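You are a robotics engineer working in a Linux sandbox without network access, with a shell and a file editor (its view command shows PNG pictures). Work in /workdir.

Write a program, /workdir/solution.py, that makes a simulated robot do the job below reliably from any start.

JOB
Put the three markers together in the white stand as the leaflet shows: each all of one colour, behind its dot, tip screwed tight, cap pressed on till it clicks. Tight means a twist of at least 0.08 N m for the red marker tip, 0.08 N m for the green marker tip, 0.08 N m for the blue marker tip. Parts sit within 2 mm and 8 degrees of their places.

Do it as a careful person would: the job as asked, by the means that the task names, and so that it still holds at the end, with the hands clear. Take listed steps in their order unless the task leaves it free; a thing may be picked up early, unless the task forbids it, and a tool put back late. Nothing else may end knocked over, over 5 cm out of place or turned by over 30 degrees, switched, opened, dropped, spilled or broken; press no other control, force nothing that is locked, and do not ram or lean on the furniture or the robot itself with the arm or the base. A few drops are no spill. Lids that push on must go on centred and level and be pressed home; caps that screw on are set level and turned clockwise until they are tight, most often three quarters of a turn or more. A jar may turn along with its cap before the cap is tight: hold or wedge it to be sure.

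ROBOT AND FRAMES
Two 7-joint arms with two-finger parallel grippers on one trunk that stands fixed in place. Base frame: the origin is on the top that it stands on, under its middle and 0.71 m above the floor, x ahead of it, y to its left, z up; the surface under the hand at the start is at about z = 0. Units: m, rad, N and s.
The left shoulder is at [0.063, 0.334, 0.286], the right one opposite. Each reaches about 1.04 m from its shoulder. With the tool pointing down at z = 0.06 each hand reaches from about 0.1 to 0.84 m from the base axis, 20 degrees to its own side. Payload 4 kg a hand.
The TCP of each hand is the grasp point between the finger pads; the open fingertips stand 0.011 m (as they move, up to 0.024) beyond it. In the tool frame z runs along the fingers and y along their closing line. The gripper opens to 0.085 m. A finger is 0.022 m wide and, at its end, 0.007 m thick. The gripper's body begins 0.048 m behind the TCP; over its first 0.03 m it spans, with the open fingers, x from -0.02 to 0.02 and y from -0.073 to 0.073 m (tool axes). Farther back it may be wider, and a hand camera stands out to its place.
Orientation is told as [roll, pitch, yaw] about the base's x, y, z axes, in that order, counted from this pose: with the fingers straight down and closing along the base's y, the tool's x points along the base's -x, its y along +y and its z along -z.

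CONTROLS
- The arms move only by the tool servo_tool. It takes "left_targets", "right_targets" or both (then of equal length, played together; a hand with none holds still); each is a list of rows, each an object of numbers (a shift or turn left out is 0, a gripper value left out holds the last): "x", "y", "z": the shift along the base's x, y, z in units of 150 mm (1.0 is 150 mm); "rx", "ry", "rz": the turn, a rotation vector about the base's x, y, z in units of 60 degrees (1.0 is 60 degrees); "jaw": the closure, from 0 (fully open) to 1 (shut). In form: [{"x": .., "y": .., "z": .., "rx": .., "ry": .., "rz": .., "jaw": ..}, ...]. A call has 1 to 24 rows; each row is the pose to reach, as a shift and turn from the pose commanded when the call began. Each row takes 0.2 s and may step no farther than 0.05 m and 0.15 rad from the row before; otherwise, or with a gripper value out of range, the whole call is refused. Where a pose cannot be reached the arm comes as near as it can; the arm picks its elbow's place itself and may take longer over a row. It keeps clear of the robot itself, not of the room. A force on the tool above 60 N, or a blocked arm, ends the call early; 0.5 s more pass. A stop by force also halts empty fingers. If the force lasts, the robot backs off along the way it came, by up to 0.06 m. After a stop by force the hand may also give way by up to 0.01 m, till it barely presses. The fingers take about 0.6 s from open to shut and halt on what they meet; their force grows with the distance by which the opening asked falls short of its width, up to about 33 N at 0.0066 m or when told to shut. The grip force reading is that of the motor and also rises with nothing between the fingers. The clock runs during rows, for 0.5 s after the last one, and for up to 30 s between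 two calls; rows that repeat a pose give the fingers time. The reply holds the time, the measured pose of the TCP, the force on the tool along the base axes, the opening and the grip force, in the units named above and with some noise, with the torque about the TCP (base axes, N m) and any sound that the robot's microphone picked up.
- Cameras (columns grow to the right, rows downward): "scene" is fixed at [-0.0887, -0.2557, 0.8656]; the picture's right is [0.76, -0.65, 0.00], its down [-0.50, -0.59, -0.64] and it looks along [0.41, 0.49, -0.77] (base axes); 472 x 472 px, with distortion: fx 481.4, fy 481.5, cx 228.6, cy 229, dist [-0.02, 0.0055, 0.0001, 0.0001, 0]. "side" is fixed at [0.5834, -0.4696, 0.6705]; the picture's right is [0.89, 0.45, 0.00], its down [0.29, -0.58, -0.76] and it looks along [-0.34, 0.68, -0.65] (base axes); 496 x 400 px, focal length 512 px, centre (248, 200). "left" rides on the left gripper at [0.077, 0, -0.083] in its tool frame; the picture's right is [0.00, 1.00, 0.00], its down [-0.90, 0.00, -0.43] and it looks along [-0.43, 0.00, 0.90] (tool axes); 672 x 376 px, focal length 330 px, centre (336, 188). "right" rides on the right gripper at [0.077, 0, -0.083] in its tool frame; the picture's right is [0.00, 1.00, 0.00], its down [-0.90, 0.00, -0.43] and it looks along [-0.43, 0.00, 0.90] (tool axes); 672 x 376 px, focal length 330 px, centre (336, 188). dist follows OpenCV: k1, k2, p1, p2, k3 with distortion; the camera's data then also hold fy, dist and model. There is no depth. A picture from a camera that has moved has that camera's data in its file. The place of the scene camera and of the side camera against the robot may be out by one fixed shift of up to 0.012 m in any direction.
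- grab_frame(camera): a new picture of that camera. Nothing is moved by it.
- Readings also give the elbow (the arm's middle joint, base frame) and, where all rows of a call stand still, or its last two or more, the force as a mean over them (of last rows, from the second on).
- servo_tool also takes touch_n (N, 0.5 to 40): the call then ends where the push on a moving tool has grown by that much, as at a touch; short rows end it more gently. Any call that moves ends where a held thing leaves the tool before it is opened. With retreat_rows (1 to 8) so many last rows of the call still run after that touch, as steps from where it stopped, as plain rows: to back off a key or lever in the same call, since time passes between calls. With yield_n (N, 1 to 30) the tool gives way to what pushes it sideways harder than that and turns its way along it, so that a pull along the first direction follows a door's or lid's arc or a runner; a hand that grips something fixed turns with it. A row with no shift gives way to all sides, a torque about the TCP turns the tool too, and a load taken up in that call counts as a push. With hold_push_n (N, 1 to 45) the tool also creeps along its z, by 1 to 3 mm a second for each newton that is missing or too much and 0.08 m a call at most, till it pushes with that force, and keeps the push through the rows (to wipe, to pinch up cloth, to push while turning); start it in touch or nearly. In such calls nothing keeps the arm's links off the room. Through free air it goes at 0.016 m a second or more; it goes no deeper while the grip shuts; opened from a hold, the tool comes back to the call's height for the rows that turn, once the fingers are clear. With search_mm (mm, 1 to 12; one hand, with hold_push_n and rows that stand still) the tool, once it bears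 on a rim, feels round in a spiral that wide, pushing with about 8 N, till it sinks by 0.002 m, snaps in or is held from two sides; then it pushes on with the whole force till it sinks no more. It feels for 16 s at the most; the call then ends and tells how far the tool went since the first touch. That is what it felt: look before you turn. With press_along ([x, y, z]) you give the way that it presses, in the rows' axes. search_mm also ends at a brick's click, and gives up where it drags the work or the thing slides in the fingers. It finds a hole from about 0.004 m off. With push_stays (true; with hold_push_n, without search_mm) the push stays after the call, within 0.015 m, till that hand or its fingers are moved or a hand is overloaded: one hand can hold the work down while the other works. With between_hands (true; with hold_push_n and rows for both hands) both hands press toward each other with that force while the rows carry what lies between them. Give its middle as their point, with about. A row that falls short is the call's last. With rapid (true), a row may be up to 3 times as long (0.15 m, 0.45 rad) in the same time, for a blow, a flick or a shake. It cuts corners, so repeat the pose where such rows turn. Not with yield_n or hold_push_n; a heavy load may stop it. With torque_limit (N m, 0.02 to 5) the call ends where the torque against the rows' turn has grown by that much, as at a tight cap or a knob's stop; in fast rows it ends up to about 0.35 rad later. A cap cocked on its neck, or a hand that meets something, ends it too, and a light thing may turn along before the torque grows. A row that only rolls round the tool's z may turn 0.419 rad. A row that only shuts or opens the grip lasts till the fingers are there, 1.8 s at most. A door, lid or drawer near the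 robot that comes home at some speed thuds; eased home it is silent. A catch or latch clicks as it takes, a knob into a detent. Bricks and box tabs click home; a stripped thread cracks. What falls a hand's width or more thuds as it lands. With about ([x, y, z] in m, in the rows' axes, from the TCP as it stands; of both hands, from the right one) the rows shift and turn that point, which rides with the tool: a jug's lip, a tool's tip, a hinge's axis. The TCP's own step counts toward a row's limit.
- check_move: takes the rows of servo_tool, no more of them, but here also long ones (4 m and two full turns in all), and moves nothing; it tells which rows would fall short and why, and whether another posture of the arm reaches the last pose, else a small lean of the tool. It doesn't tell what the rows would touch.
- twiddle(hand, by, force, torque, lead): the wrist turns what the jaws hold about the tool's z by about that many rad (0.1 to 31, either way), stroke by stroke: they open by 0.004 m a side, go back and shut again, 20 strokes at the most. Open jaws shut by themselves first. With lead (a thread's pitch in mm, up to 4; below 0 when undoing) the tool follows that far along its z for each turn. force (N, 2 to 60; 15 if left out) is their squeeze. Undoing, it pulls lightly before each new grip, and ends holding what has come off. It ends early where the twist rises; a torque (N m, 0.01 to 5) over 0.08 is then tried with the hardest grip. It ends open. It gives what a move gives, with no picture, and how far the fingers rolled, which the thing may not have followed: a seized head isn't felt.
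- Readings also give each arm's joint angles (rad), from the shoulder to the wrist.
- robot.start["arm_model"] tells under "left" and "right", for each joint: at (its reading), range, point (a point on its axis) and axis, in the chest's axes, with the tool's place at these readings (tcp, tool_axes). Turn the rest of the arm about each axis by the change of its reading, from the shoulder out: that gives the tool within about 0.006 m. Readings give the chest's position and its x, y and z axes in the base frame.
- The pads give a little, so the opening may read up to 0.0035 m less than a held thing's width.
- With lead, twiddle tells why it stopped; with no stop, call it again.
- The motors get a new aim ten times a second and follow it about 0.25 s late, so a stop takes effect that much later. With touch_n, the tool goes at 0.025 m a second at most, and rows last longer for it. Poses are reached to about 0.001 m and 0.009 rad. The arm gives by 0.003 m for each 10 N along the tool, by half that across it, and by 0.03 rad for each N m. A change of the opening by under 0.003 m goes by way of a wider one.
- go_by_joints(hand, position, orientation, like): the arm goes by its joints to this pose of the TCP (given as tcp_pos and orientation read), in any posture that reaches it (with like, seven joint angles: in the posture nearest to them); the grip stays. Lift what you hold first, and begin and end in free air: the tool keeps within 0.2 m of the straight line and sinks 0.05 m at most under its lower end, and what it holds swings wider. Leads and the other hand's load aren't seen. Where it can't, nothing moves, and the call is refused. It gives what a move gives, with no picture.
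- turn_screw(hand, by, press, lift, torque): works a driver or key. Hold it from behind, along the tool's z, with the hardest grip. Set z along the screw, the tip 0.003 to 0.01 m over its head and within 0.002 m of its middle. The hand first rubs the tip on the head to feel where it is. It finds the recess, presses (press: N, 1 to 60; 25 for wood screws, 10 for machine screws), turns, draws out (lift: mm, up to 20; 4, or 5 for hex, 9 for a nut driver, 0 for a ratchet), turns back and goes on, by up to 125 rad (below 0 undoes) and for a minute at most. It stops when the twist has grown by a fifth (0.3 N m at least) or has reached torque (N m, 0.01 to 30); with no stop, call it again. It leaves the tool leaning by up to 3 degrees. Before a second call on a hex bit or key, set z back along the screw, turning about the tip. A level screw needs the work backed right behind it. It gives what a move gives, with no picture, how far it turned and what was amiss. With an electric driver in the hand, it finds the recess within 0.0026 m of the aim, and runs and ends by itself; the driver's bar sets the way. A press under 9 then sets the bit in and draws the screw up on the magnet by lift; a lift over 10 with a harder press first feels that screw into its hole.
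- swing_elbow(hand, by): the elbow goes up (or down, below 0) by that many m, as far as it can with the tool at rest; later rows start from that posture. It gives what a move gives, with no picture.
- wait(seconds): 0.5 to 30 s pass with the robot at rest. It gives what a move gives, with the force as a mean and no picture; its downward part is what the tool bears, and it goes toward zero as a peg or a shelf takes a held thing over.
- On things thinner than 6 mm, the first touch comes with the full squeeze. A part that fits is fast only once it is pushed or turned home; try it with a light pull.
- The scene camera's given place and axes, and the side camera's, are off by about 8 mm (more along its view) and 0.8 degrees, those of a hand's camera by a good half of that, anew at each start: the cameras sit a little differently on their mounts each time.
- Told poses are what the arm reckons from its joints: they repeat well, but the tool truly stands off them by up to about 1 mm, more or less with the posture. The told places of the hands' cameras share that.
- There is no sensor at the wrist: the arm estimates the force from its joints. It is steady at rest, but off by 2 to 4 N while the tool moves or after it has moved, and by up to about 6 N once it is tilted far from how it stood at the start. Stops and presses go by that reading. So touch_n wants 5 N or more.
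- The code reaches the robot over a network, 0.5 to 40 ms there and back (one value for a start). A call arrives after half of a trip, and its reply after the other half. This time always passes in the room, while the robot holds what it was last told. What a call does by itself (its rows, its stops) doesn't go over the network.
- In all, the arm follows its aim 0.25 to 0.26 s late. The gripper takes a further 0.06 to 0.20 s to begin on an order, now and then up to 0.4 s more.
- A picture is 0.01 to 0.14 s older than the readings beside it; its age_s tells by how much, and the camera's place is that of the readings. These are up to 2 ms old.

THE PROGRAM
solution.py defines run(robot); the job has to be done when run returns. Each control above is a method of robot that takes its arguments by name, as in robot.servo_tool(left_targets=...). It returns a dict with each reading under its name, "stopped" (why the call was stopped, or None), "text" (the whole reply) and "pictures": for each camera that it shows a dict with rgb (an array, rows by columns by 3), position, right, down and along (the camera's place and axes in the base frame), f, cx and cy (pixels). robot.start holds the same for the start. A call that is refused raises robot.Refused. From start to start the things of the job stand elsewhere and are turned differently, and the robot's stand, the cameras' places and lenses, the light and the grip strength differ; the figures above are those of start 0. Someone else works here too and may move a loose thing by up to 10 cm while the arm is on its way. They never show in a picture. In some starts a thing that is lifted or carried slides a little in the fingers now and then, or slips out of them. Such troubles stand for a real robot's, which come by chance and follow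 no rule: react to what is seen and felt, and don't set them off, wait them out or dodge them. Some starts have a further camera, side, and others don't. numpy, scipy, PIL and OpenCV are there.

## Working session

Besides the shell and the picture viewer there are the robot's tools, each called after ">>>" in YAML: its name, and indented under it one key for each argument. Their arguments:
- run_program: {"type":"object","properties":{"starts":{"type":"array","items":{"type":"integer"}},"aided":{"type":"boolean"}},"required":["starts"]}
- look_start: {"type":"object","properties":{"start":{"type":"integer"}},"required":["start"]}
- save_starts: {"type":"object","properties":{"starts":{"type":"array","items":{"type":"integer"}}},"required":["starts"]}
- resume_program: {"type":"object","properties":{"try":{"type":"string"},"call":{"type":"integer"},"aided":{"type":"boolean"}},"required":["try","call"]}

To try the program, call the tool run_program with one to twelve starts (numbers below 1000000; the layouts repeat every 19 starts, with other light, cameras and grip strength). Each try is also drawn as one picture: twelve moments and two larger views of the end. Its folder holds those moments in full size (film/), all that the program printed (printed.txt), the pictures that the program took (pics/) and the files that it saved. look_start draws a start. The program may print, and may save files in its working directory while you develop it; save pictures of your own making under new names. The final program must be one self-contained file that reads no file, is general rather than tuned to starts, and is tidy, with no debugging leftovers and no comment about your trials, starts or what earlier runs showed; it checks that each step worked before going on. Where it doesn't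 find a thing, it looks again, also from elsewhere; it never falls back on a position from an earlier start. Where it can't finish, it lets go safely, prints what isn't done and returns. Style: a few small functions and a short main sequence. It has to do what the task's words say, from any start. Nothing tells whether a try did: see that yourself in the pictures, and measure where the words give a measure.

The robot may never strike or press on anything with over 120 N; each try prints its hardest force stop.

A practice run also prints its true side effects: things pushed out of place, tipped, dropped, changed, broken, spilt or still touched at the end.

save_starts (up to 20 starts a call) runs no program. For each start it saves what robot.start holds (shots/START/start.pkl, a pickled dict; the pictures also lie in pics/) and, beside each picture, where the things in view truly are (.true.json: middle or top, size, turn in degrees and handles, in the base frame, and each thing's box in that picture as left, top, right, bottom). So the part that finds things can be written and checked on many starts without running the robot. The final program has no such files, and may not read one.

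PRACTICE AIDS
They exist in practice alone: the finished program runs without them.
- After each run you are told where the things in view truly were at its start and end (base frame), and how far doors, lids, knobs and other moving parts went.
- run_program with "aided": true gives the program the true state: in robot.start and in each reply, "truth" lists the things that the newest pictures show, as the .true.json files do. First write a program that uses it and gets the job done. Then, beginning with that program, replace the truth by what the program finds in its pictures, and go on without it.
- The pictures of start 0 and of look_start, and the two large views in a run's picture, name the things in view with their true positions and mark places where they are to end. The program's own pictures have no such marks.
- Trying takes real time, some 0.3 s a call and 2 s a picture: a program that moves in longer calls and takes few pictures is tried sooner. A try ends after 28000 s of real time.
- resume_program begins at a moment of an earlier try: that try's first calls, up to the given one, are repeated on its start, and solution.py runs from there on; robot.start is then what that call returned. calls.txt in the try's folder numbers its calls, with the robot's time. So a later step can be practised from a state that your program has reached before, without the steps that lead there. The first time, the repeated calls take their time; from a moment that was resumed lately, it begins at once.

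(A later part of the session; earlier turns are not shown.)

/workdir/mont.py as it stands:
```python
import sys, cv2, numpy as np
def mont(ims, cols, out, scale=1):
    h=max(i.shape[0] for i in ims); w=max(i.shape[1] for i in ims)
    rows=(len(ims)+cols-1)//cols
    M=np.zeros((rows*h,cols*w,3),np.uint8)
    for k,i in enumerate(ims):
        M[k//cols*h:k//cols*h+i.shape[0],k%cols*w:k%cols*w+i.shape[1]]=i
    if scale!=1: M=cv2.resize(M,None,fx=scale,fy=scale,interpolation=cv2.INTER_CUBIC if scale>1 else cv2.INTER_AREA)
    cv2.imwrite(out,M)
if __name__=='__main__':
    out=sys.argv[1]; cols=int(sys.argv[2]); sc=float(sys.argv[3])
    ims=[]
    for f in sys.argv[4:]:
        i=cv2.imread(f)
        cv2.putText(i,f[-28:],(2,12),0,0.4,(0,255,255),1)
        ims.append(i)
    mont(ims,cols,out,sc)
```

View /workdir/tmp/a.png

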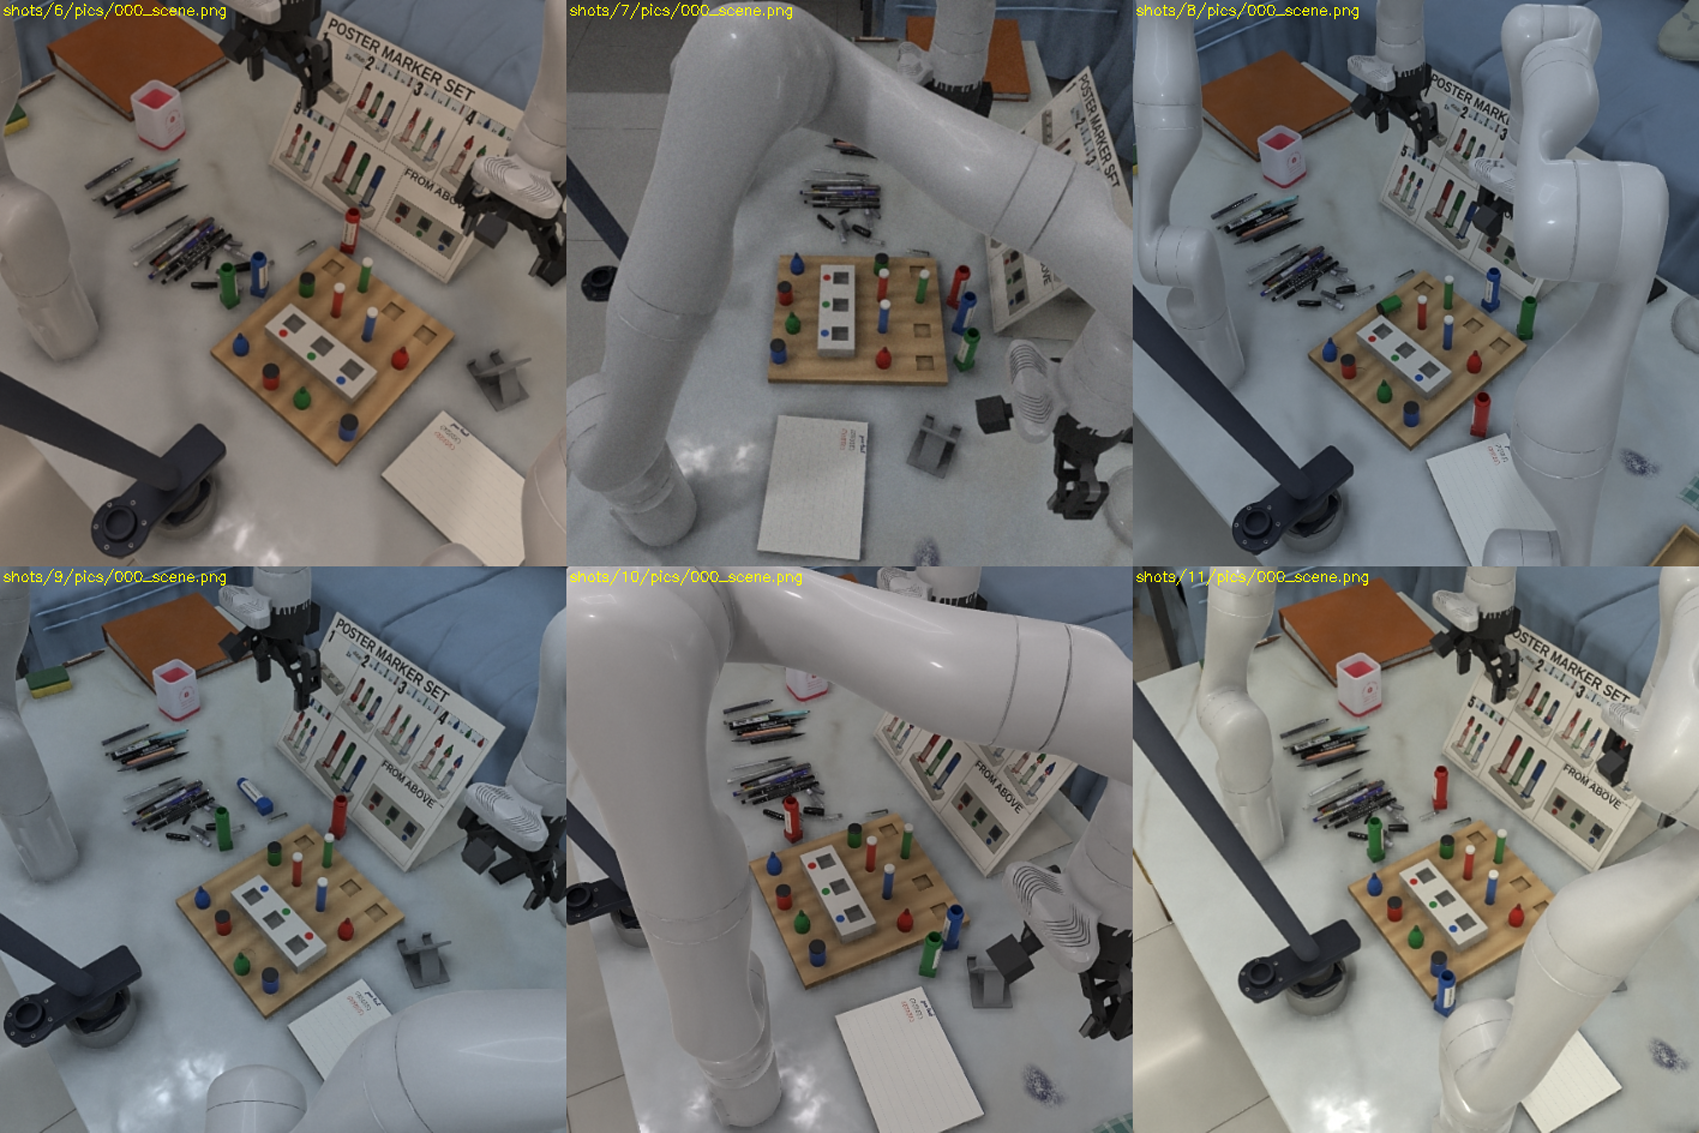

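View /workdir/tmp/b.png

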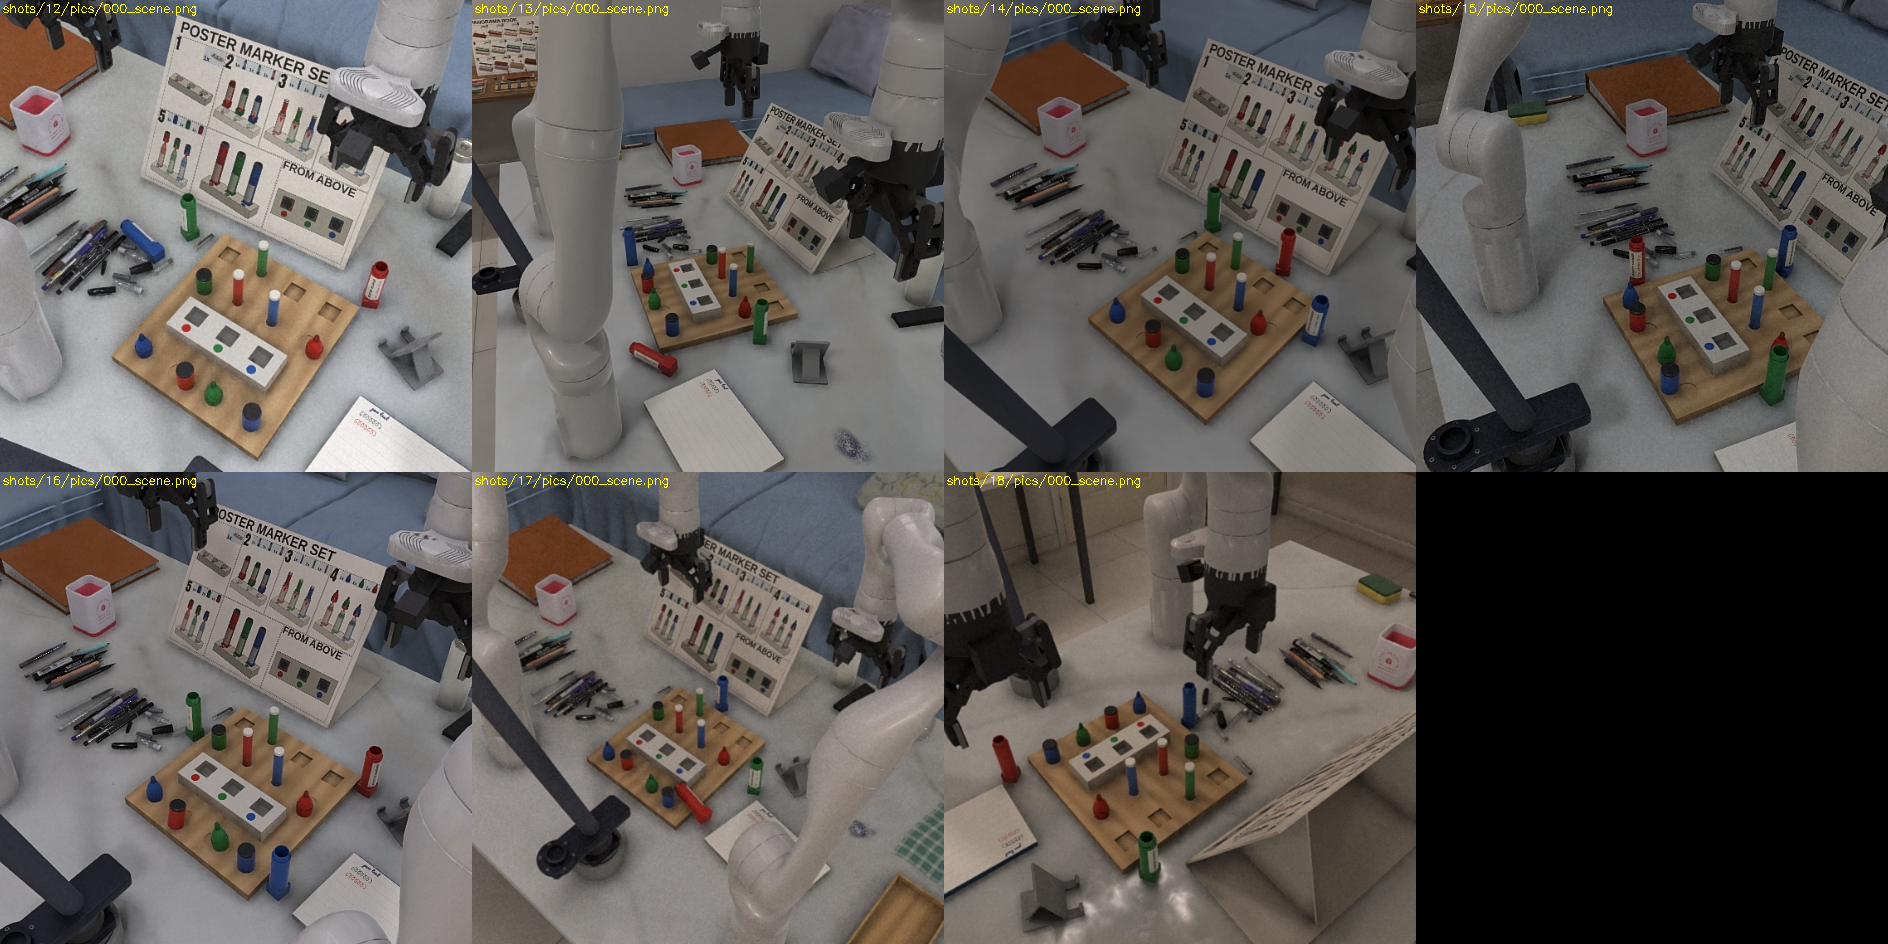

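```bash
cd /workdir; cat > devlib.py <<'E'
import numpy as np, time, pickle, cv2
from scipy.spatial.transform import Rotation as Rot
R0=np.diag([-1.,1,-1])
def rpy(r,p,y): return Rot.from_euler('xyz',[r,p,y]).as_matrix()@R0
def D(*a): return [np.radians(x) for x in a]
class Arm:
    def __init__(s,robot,side):
        s.robot=robot; s.side=side; s.take(robot.start); s.p=s.mp.copy(); s.R=s.mR.copy()
    def take(s,r):
        s.r=r; s.mp=np.array(r[s.side+'_tcp_pos']); s.mR=rpy(*r[s.side+'_orientation'])
    def move(s,p=None,R=None,jaw=None,step=0.045,rstep=0.14,hold=0,verbose=False,**kw):
        p=s.p if p is None else np.array(p,float); R=s.R if R is None else R
        rv=Rot.from_matrix(R@s.R.T).as_rotvec(); d=p-s.p
        n=max(1,int(np.ceil(max(np.linalg.norm(d)/step,np.linalg.norm(rv)/rstep))))
        done=0
        while done<n:
            m=min(24-hold,n-done); rows=[]
            for k in list(range(1,m+1))+[m]*hold:
                a=k/n
                row=dict(zip(('x','y','z','rx','ry','rz'),map(float,list(d*a/0.15)+list(rv*a/np.radians(60)))))
                if jaw is not None: row['jaw']=jaw
                rows.append(row)
            t=time.time()
            r=s.robot.servo_tool(**{s.side+'_targets':rows},**kw); s.take(r)
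            s.p=s.p+d*m/n; s.R=Rot.from_rotvec(rv*m/n).as_matrix()@s.R; done+=m
            if verbose: print(r['text'], list(r['pictures']), time.time()-t)
            else: s.show()
            if r['stopped']:
                s.p=s.mp.copy(); s.R=s.mR.copy(); break
        return r
    def show(s,tag=''):
        r=s.r; h=s.side
        print(tag,r['time_s'],h,'pos',r[h+'_tcp_pos'],'err',np.round((s.mp-s.p)*1000,1),'ori',r[h+'_orientation'],'F',r[h+'_wrist_force'],'T',r[h+'_ft_torque'],'w',r[h+'_grip_width'],r[h+'_gripper_force'],'stop',r['stopped'],r.get('sound',''))
    def snap(s,cam=None):
        return s.robot.grab_frame(camera=cam or s.side)
E
cat > exp.py <<'E'
def run(robot):
    L=Arm(robot,'left'); Rr=Arm(robot,'right')
    L.move([0.42,0.37,0.30],rpy(*D(0,-35,0)),verbose=True)
    t=time.time(); r=L.snap(); print(r['text'],r.keys(),time.time()-t)
    L.move([0.45,0.37,0.25],rpy(*D(0,-25,0))); L.snap()
    L.move([0.45,0.27,0.25],rpy(*D(0,-25,0))); L.snap()
    L.move([0.45,0.17,0.25],rpy(*D(0,-25,0))); L.snap()
    L.move([0.48,0.17,0.2],rpy(*D(0,-25,0))); L.snap()
    L.move([0.48,0.27,0.17],rpy(*D(0,-25,0))); L.snap()
    L.move([0.40,0.45,0.3],rpy(*D(0,0,0)))
    Rr.move([0.3,0.06,0.15]); Rr.snap()
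    Rr.move([0.3,0.06,0.08]); Rr.snap()
    Rr.move([0.3,0.06,0.15])
    Rr.move([0.45,-0.086,0.15]); Rr.snap()
    Rr.move([0.497,-0.086,0.125]); Rr.snap()
    Rr.move([0.42,-0.086,0.125]); 
    Rr.move([0.44,-0.086,0.08]); Rr.snap()
    Rr.move([0.42,-0.086,0.15]); 
    Rr.move([0.225,0.028,0.15]); Rr.snap()
    Rr.move([0.225,0.028,0.09]); Rr.snap()
    Rr.move([0.225,0.028,0.2],jaw=1); Rr.snap()
    Rr.snap('side'); Rr.snap('scene')
E
cat devlib.py exp.py > solution.py
```

```text
(no output)
```

>>> run_program:
  starts: [0]
  aided: true

```text
start 0: the program ran to its end; ended at 25 s after 34 calls; force stops 0; side effects: none; picture: runs/002_start0/film.png
truly, at the start (base frame, m): marker stand middle [0.299, 0.06, 0.029], turned -90.0 degrees; red marker barrel middle [0.503, 0.067, 0.049], turned 114.0 degrees; red ink cartridge middle [0.377, 0.092, 0.049], turned -90.0 degrees; green marker barrel middle [0.204, 0.234, 0.049], turned -57.0 degrees; green ink cartridge middle [0.445, 0.092, 0.049], turned -90.0 degrees; blue marker barrel middle [0.497, -0.086, 0.049], turned 155.0 degrees; blue ink cartridge middle [0.377, 0.028, 0.049], turned -90.0 degrees; red marker tip middle [0.366, -0.016, 0.04], turned 75.0 degrees; red marker cap middle [0.236, 0.082, 0.037], turned 61.0 degrees; green marker tip middle [0.225, 0.028, 0.038], turned -90.0 degrees; green marker cap middle [0.377, 0.156, 0.035], turned -90.0 degrees; blue marker tip middle [0.236, 0.153, 0.04], turned 46.0 degrees; blue marker cap middle [0.225, -0.036, 0.035], turned -90.0 degrees; marker leaflet middle [0.64, 0.27, 0.133], turned -89.0 degrees; long grey twin marker cap middle [0.363, 0.377, 0.012], turned -88.0 degrees; blue gel pen cap middle [0.35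, 0.365, 0.009], turned -89.0 degrees
truly, at the end (base frame, m): marker stand middle [0.299, 0.06, 0.029], turned -90.0 degrees; red marker barrel middle [0.503, 0.067, 0.049], turned 114.0 degrees; red ink cartridge middle [0.377, 0.092, 0.049], turned -90.0 degrees; green marker barrel middle [0.204, 0.234, 0.049], turned -57.0 degrees; green ink cartridge middle [0.445, 0.092, 0.049], turned -90.0 degrees; blue marker barrel middle [0.497, -0.086, 0.049], turned 155.0 degrees; blue ink cartridge middle [0.377, 0.028, 0.049], turned -90.0 degrees; red marker tip middle [0.366, -0.016, 0.04], turned 75.0 degrees; red marker cap middle [0.236, 0.082, 0.037], turned 61.0 degrees; green marker tip middle [0.225, 0.028, 0.038], turned -90.0 degrees; green marker cap middle [0.377, 0.156, 0.035], turned -90.0 degrees; blue marker tip middle [0.236, 0.153, 0.04], turned 46.0 degrees; blue marker cap middle [0.225, -0.036, 0.035], turned -90.0 degrees; marker work board middle [0.335, 0.06, 0.008], turned -90.0 degrees; long grey twin marker cap middle [0.363, 0.377, 0.012], turned -88.0 degrees; black sign pen middle [0.357, 0.489, 0.005], turned -99.0 degrees
99] err [ 0.3  0.5 -0.1] ori [-0.004, -0.437, 0.005] F [-1.3, 0.2, 0.7] T [-0.1, -0.2, 0.01] w 0.0853 0.0 stop None 
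 4.9 left pos [0.4497, 0.2703, 0.2501] err [-0.3  0.3  0.1] ori [0.005, -0.436, -0.002] F [-1.2, 0.4, -0.4] T [0.0, -0.09, -0.03] w 0.0853 0.0 stop None 
 6.3 left pos [0.4496, 0.1694, 0.2504] err [-0.4 -0.6  0.4] ori [0.002, -0.434, -0.002] F [-2.0, 0.7, 0.5] T [0.12, -0.28, 0.04] w 0.0853 0.2 stop None 
 7.2 left pos [0.4799, 0.1706, 0.1995] err [-0.1  0.6 -0.5] ori [0.002, -0.433, -0.002] F [-1.3, -0.1, 0.9] T [-0.02, -0.15, 0.2] w 0.0853 0.1 stop None 
 8.6 left pos [0.4797, 0.2705, 0.1701] err [-0.3  0.5  0.1] ori [-0.002, -0.435, 0.0] F [-0.9, 0.1, -1.1] T [0.2, -0.39, 0.18] w 0.0853 0.0 stop None 
 10.3 left pos [0.3992, 0.4505, 0.3001] err [-0.8  0.5  0.1] ori [-0.002, -0.003, 0.003] F [-0.8, 1.2, 2.0] T [0.02, -0.43, -0.11] w 0.0853 0.0 stop None 
 12.1 right pos [0.2998, 0.0608, 0.15] err [-0.2  0.8  0. ] ori [-0.004, 0.0, 0.0] F [0.3, 1.4, 0.0] T [-0.01, 0.11, 0.23] w 0.0853 0.0 stop None 
 13.1 right pos [0.3002, 0.06, 0.0801] err [0.2 0.  0.1] ori [-0.002, 0.0, 0.0] F [0.5, 1.2, 1.1] T [-0.17, 0.0, 0.04] w 0.0853 0.0 stop None 
 14.0 right pos [0.3002, 0.0602, 0.1506] err [0.2 0.2 0.6] ori [0.002, -0.002, 0.0] F [-0.8, 0.6, -0.2] T [0.0, 0.02, 0.06] w 0.0853 0.0 stop None 
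 16.3 right pos [0.45, -0.085, 0.1501] err [0.  1.  0.1] ori [0.0, 0.0, 0.0] F [-0.1, 1.0, 1.5] T [-0.23, -0.05, 0.09] w 0.0853 0.0 stop None 
 17.3 right pos [0.4972, -0.0857, 0.1253] err [0.2 0.3 0.3] ori [0.0, 0.002, 0.0] F [-1.4, 2.7, 1.4] T [-0.52, -0.16, -0.04] w 0.0853 0.2 stop None 
 19.0 right pos [0.4212, -0.0856, 0.1251] err [1.2 0.4 0.1] ori [0.0, 0.0, 0.0] F [0.3, 1.2, 0.0] T [-0.21, 0.14, 0.19] w 0.0853 0.1 stop None 
 20.1 right pos [0.4409, -0.0862, 0.0802] err [ 0.9 -0.2  0.2] ori [0.0, 0.0, 0.0] F [1.1, 1.6, 0.8] T [-0.15, 0.0, 0.1] w 0.0853 0.1 stop None 
 21.1 right pos [0.4203, -0.0859, 0.1498] err [ 0.3  0.1 -0.2] ori [0.0, -0.002, 0.0] F [-0.2, 1.3, 0.0] T [-0.09, -0.05, 0.07] w 0.0853 0.0 stop None 
 22.8 right pos [0.2247, 0.0282, 0.1499] err [-0.3  0.2 -0.1] ori [-0.002, -0.004, 0.0] F [1.0, 0.5, 0.3] T [0.04, 0.19, 0.05] w 0.0853 0.1 stop None 
 23.8 right pos [0.2253, 0.0287, 0.09] err [0.3 0.7 0. ] ori [-0.002, 0.0, 0.0] F [0.6, 1.7, 0.3] T [-0.26, 0.11, 0.08] w 0.0853 0.0 stop None 
 25.1 right pos [0.2254, 0.0277, 0.2004] err [ 0.4 -0.3  0.4] ori [0.002, -0.002, 0.0] F [-0.5, 0.8, -0.4] T [0.1, -0.02, 0.06] w 0.0 24.0 stop None
```

```bash
cd /workdir; ls runs/002_start0 runs/002_start0/pics runs/002_start0/film; head -60 runs/002_start0/printed.txt; cat runs/002_start0/calls.txt | cut -c1-200
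```

```text
runs/002_start0:
calls.txt
film
film.png
pics
printed.txt
solution.py

runs/002_start0/film:
00_0s.png
01_6s.png
02_6s.png
03_12s.png
04_12s.png
05_17s.png
06_17s.png
07_23s.png
08_23s.png
09_25s.png
10_25s.png
11_25s.png

runs/002_start0/pics:
000_left.json
000_left.png
000_right.json
000_right.png
000_scene.json
000_scene.png
000_side.json
000_side.png
002_left.json
002_left.png
004_left.json
004_left.png
006_left.json
006_left.png
009_left.json
009_left.png
011_left.json
011_left.png
013_left.json
013_left.png
017_right.json
017_right.png
019_right.json
019_right.png
022_right.json
022_right.png
025_right.json
025_right.png
028_right.json
028_right.png
032_right.json
032_right.png
034_right.json
034_right.png
036_right.json
036_right.png
037_side.json
037_side.png
038_scene.json
038_scene.png
time_s: 2.5
left_tcp_pos: [0.4197, 0.3697, 0.3005]
left_orientation: [-0.002, -0.611, 0.0]
left_wrist_force: [-1.1, 0.1, -0.3]
left_ft_torque: [0.15, -0.24, 0.05]
left_grip_width: 0.0853
left_gripper_force: 0.1
left_joint angles: [1.939, 0.356, 2.55, 2.283, -0.792, 0.773, -2.073]
left_elbow: [0.0219, 0.1841, 0.679]
right_tcp_pos: [0.3667, -0.0834, 0.3567]
right_orientation: [0.0, 0.0, 0.0]
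right_wrist_force: [-0.7, 1.1, -0.7]
right_ft_torque: [-0.3, -0.17, 0.06]
right_grip_width: 0.0853
right_gripper_force: 0.0
right_joint angles: [0.473, 0.206, -0.255, 1.473, 0.052, 1.47, 2.414]
right_elbow: [0.1382, -0.2971, 0.6981]
left joints allow a turn about the tool's z of: [5.411, -1.396]
chest position: [0.0001, -0.0002, 0.2858]
chest axes: [[1.0, 0.0, 0.0], [0.0, 1.0, 0.0], [0.0, 0.0, 1.0]] [] 2.7692043781280518
taken dict_keys(['stopped', 'text', 'taken', 'truth', 'pictures']) 1.3796184062957764
 3.8 left pos [0.4503, 0.3705, 0.2499] err [ 0.3  0.5 -0.1] ori [-0.004, -0.437, 0.005] F [-1.3, 0.2, 0.7] T [-0.1, -0.2, 0.01] w 0.0853 0.0 stop None 
 4.9 left pos [0.4497, 0.2703, 0.2501] err [-0.3  0.3  0.1] ori [0.005, -0.436, -0.002] F [-1.2, 0.4, -0.4] T [0.0, -0.09, -0.03] w 0.0853 0.0 stop None 
 6.3 left pos [0.4496, 0.1694, 0.2504] err [-0.4 -0.6  0.4] ori [0.002, -0.434, -0.002] F [-2.0, 0.7, 0.5] T [0.12, -0.28, 0.04] w 0.0853 0.2 stop None 
 7.2 left pos [0.4799, 0.1706, 0.1995] err [-0.1  0.6 -0.5] ori [0.002, -0.433, -0.002] F [-1.3, -0.1, 0.9] T [-0.02, -0.15, 0.2] w 0.0853 0.1 stop None 
 8.6 left pos [0.4797, 0.2705, 0.1701] err [-0.3  0.5  0.1] ori [-0.002, -0.435, 0.0] F [-0.9, 0.1, -1.1] T [0.2, -0.39, 0.18] w 0.0853 0.0 stop None 
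 10.3 left pos [0.3992, 0.4505, 0.3001] err [-0.8  0.5  0.1] ori [-0.002, -0.003, 0.003] F [-0.8, 1.2, 2.0] T [0.02, -0.43, -0.11] w 0.0853 0.0 stop None 
 12.1 right pos [0.2998, 0.0608, 0.15] err [-0.2  0.8  0. ] ori [-0.004, 0.0, 0.0] F [0.3, 1.4, 0.0] T [-0.01, 0.11, 0.23] w 0.0853 0.0 stop None 
 13.1 right pos [0.3002, 0.06, 0.0801] err [0.2 0.  0.1] ori [-0.002, 0.0, 0.0] F [0.5, 1.2, 1.1] T [-0.17, 0.0, 0.04] w 0.0853 0.0 stop None 
 14.0 right pos [0.3002, 0.0602, 0.1506] err [0.2 0.2 0.6] ori [0.002, -0.002, 0.0] F [-0.8, 0.6, -0.2] T [0.0, 0.02, 0.06] w 0.0853 0.0 stop None 
 16.3 right pos [0.45, -0.085, 0.1501] err [0.  1.  0.1] ori [0.0, 0.0, 0.0] F [-0.1, 1.0, 1.5] T [-0.23, -0.05, 0.09] w 0.0853 0.0 stop None 
 17.3 right pos [0.4972, -0.0857, 0.1253] err [0.2 0.3 0.3] ori [0.0, 0.002, 0.0] F [-1.4, 2.7, 1.4] T [-0.52, -0.16, -0.04] w 0.0853 0.2 stop None 
 19.0 right pos [0.4212, -0.0856, 0.1251] err [1.2 0.4 0.1] ori [0.0, 0.0, 0.0] F [0.3, 1.2, 0.0] T [-0.21, 0.14, 0.19] w 0.0853 0.1 stop None 
 20.1 right pos [0.4409, -0.0862, 0.0802] err [ 0.9 -0.2  0.2] ori [0.0, 0.0, 0.0] F [1.1, 1.6, 0.8] T [-0.15, 0.0, 0.1] w 0.0853 0.1 stop None 
 21.1 right pos [0.4203, -0.0859, 0.1498] err [ 0.3  0.1 -0.2] ori [0.0, -0.002, 0.0] F [-0.2, 1.3, 0.0] T [-0.09, -0.05, 0.07] w 0.0853 0.0 stop None 
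 22.8 right pos [0.2247, 0.0282, 0.1499] err [-0.3  0.2 -0.1] ori [-0.002, -0.004, 0.0] F [1.0, 0.5, 0.3] T [0.04, 0.19, 0.05] w 0.0853 0.1 stop None 
 23.8 right pos [0.2253, 0.0287, 0.09] err [0.3 0.7 0. ] ori [-0.002, 0.0, 0.0] F [0.6, 1.7, 0.3] T [-0.26, 0.11, 0.08] w 0.0853 0.0 stop None 
 25.1 right pos [0.2254, 0.0277, 0.2004] err [ 0.4 -0.3  0.4] ori [0.002, -0.002, 0.0] F [-0.5, 0.8, -0.4] T [0.1, -0.02, 0.06] w 0.0 24.0 stop None 
1 2.5 s servo_tool
2 2.5 s grab_frame
3 3.8 s servo_tool
4 3.8 s grab_frame
5 4.9 s servo_tool
6 5.0 s grab_frame
7 6.3 s servo_tool
8 6.3 s grab_frame
9 7.2 s servo_tool
10 7.2 s grab_frame
11 8.6 s servo_tool
12 8.6 s grab_frame
13 10.3 s servo_tool
14 12.1 s servo_tool
15 12.1 s grab_frame
16 13.1 s servo_tool
17 13.1 s grab_frame
18 14.0 s servo_tool
19 16.3 s servo_tool
20 16.3 s grab_frame
21 17.3 s servo_tool
22 17.3 s grab_frame
23 19.0 s servo_tool
24 20.1 s servo_tool
25 20.1 s grab_frame
26 21.1 s servo_tool
27 22.8 s servo_tool
28 22.8 s grab_frame
29 23.8 s servo_tool
30 23.8 s grab_frame
31 25.1 s servo_tool
32 25.1 s grab_frame
33 25.2 s grab_frame
34 25.2 s grab_frame
```

```bash
cd /workdir; python3 - <<'E'
import cv2
from mont import mont
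P='runs/002_start0/pics/'
mont([cv2.rotate(cv2.imread(P+f'{n:03d}_left.png'),cv2.ROTATE_180) for n in (2,4,6,9,11,13)],2,'tmp/a.png',1.4)
mont([cv2.imread(P+f'{n:03d}_right.png') for n in (17,19,22,25,28,32,34,36)],2,'tmp/b.png',1.3)
E
```

```text
(no output)
```

View /workdir/tmp/a.png

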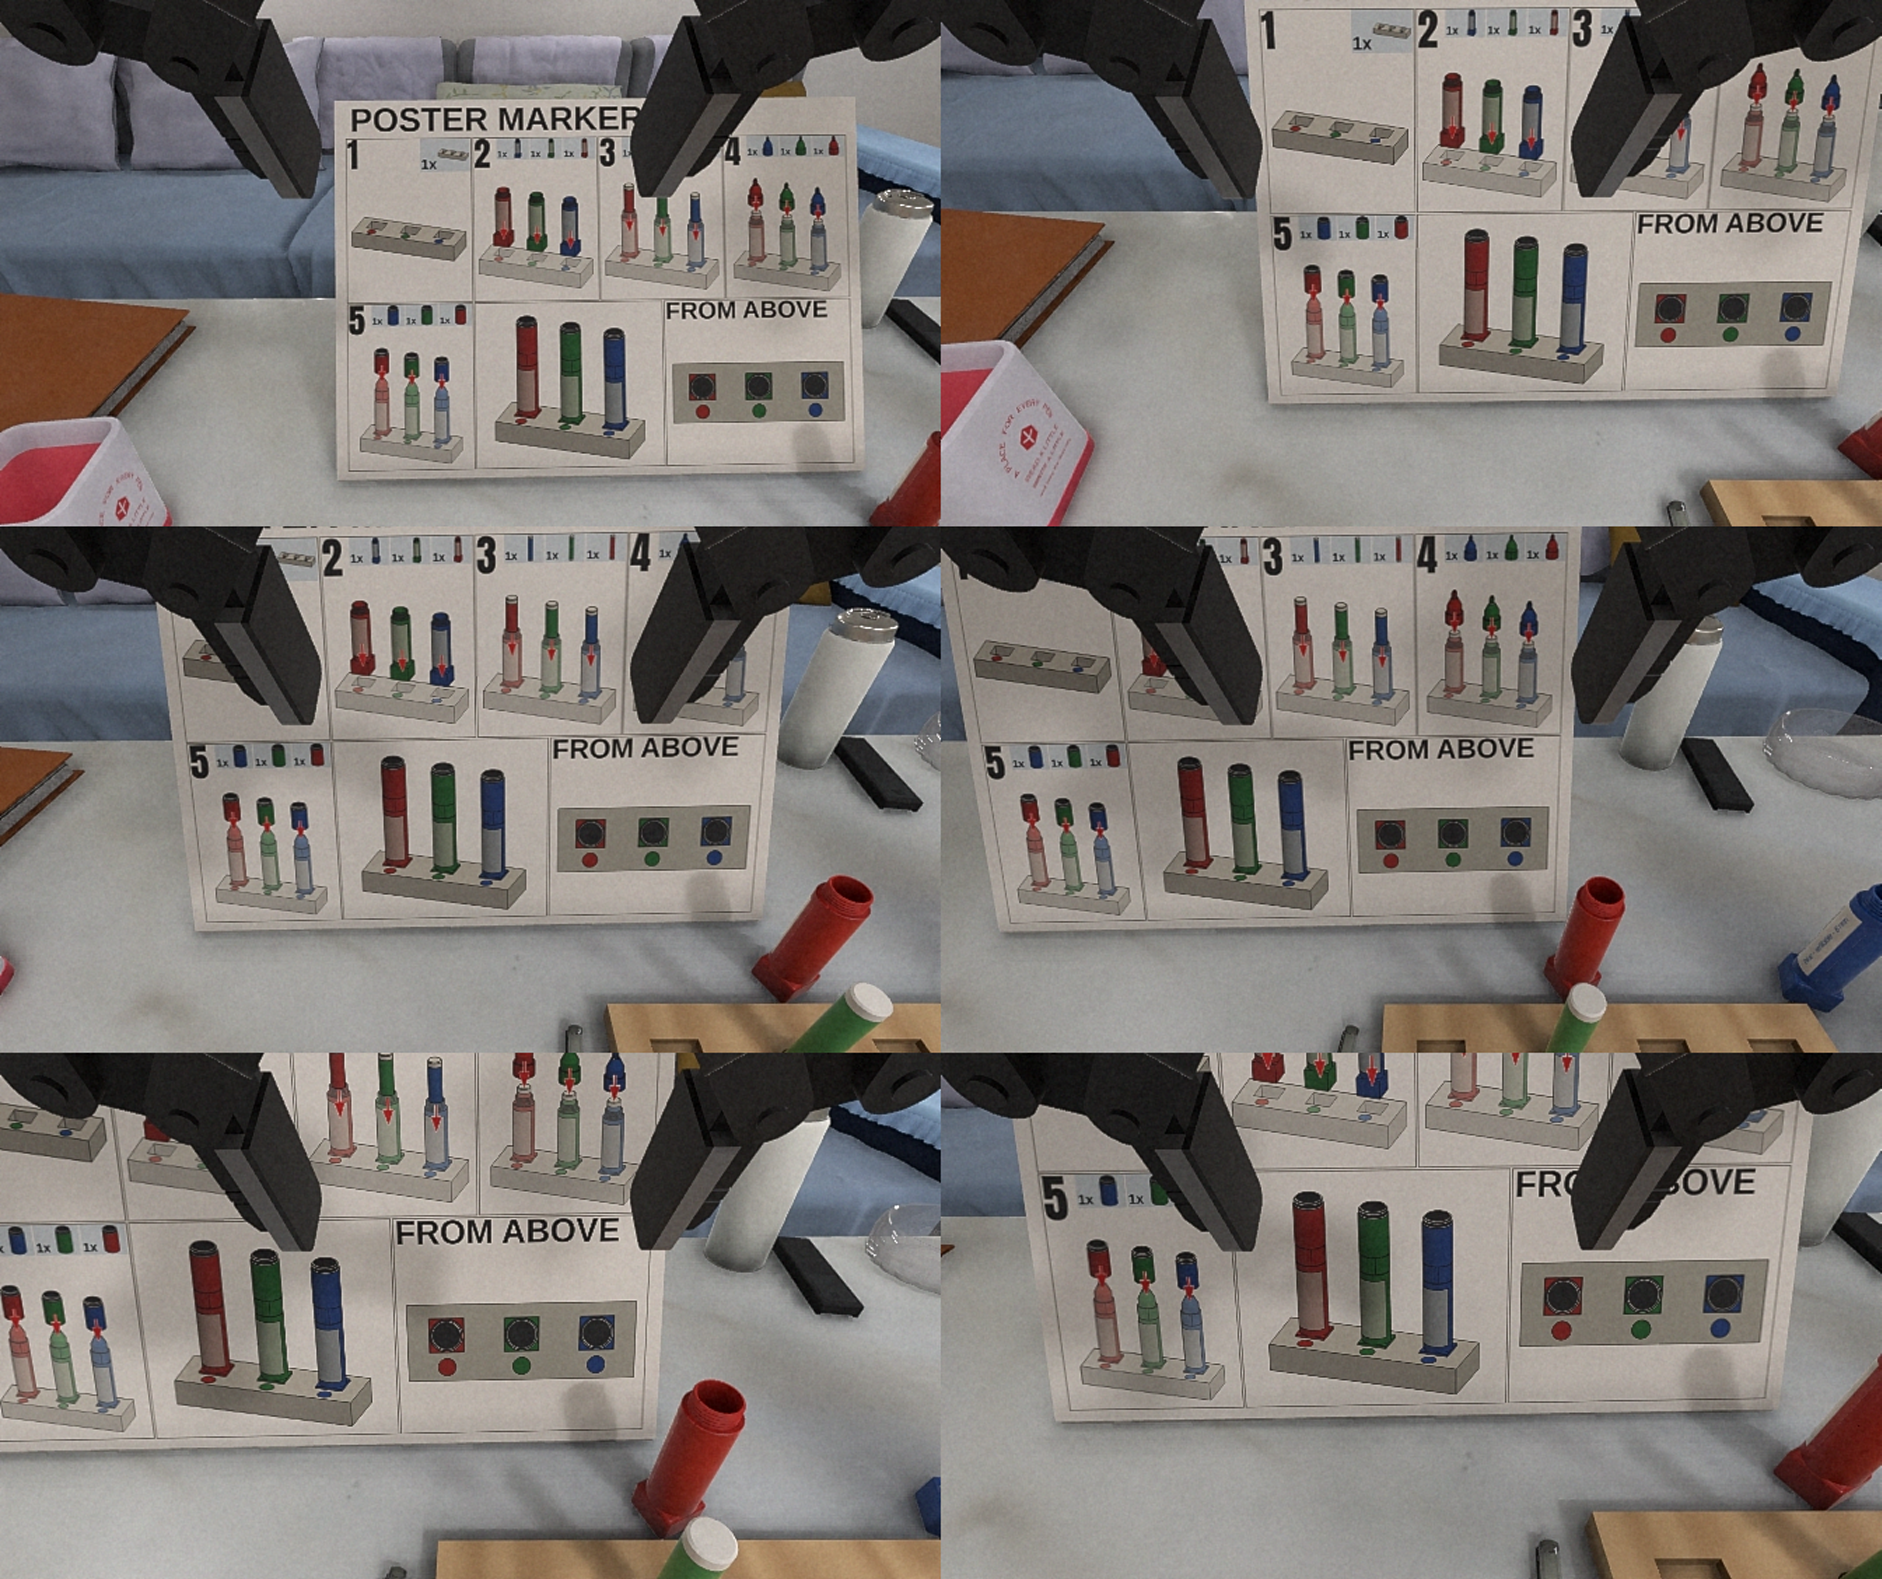

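View /workdir/tmp/b.png

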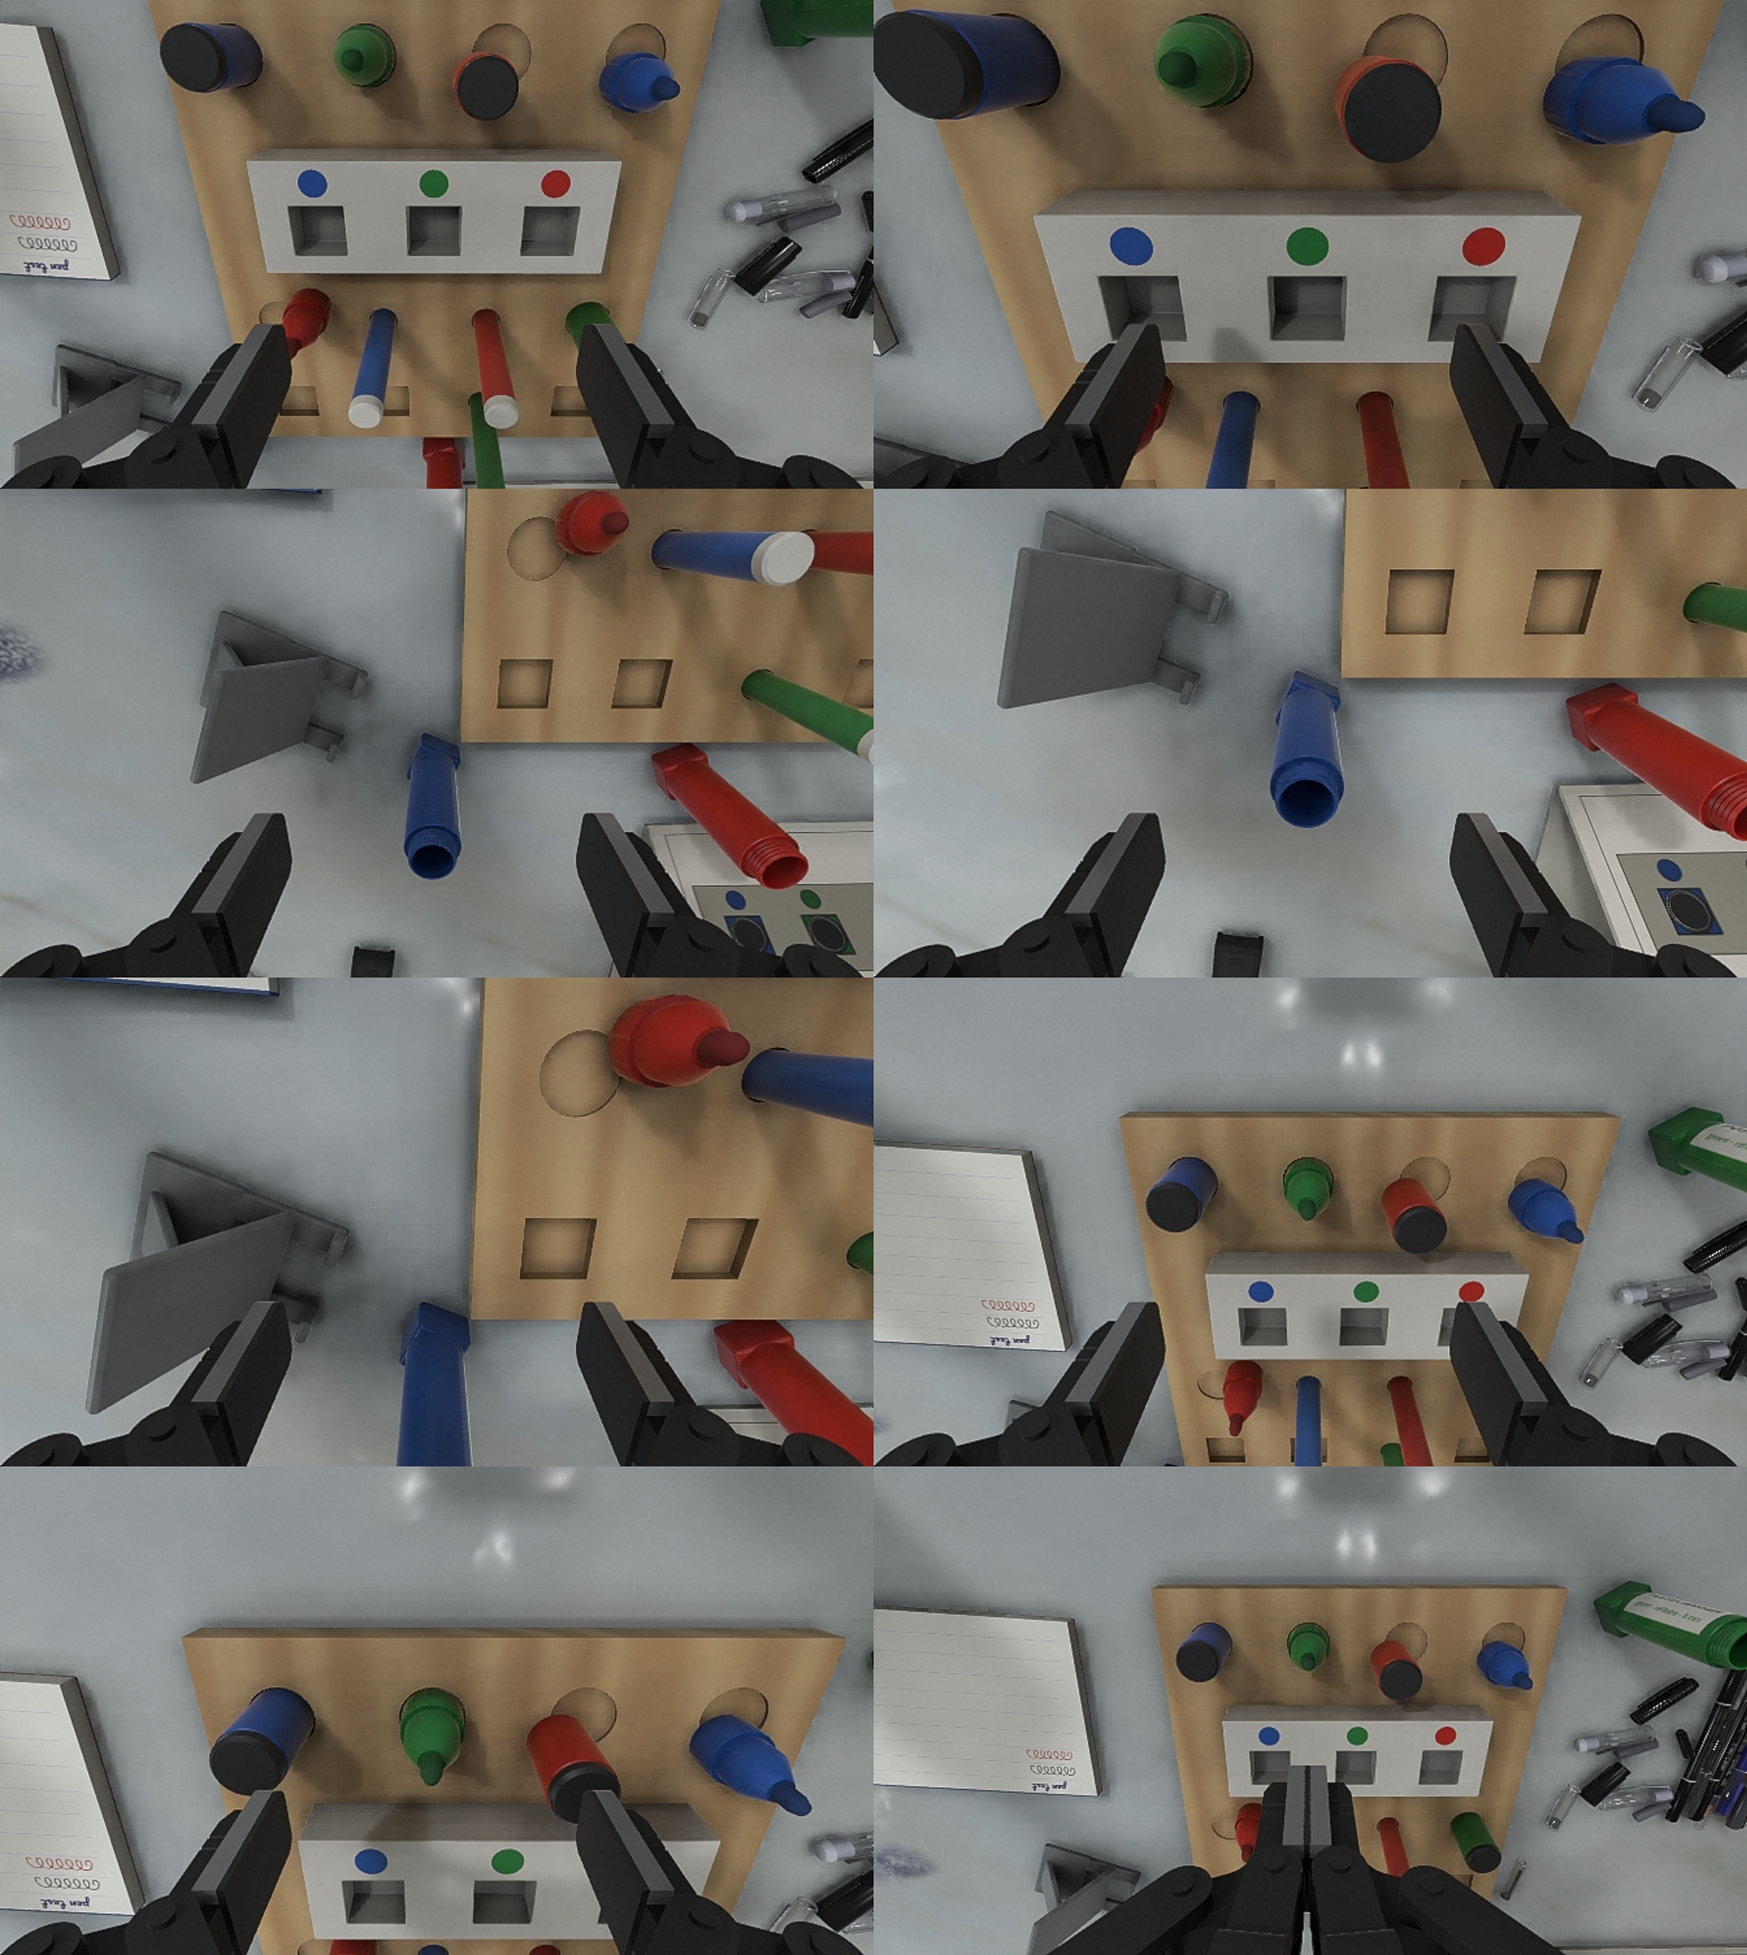

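```bash
cd /workdir; cat > exp.py <<'E'
def tr(r,*names):
    for t in r.get('truth',[]):
        if any(n in t['name'] for n in names): print('   TRUE',t['name'],t['centre'],t['yaw'],t['tilt'],t['foot_top_z'])
def Y(d): return rpy(0,0,np.radians(d))
def run(robot):
    A=Arm(robot,'right')
    sx,sy=0.299+0.006,0.06-0.056
    # calibration views
    for p,e in [([0.33,0.06,0.16],(0,0,0)),([0.3,0.06,0.15],(0,0,70)),([0.3,0.06,0.15],(0,0,150)),([0.3,0.06,0.15],(0,0,70)),([0.3,0.06,0.15],(0,0,-30)),([0.3,0.06,0.15],(0,25,0)),([0.3,0.06,0.15],(20,0,0))]:
        A.move(p,rpy(*D(*e))); A.snap()
    print(A.r['text'])
    A.move([0.497,-0.086,0.16],Y(-25),jaw=0.4); A.snap()
    A.move([0.497,-0.086,0.085]); A.snap()
    A.move(jaw=1,verbose=True); tr(A.snap(),'blue marker barrel')
    A.move([0.497,-0.086,0.2]); tr(A.snap(),'blue marker barrel')
    A.move([sx,sy,0.2],Y(0)); 
    A.move([sx,sy,0.135]); tr(A.snap(),'blue marker barrel','stand')
    A.move([sx,sy,0.10],touch_n=8,step=0.005,verbose=True); tr(A.snap(),'blue marker barrel','stand')
    A.move(jaw=0.4); tr(A.snap(),'blue marker barrel','stand')
    A.move([sx,sy,0.2]); tr(A.snap(),'blue marker barrel','stand')
E
cat devlib.py exp.py > solution.py
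```

```text
(no output)
```

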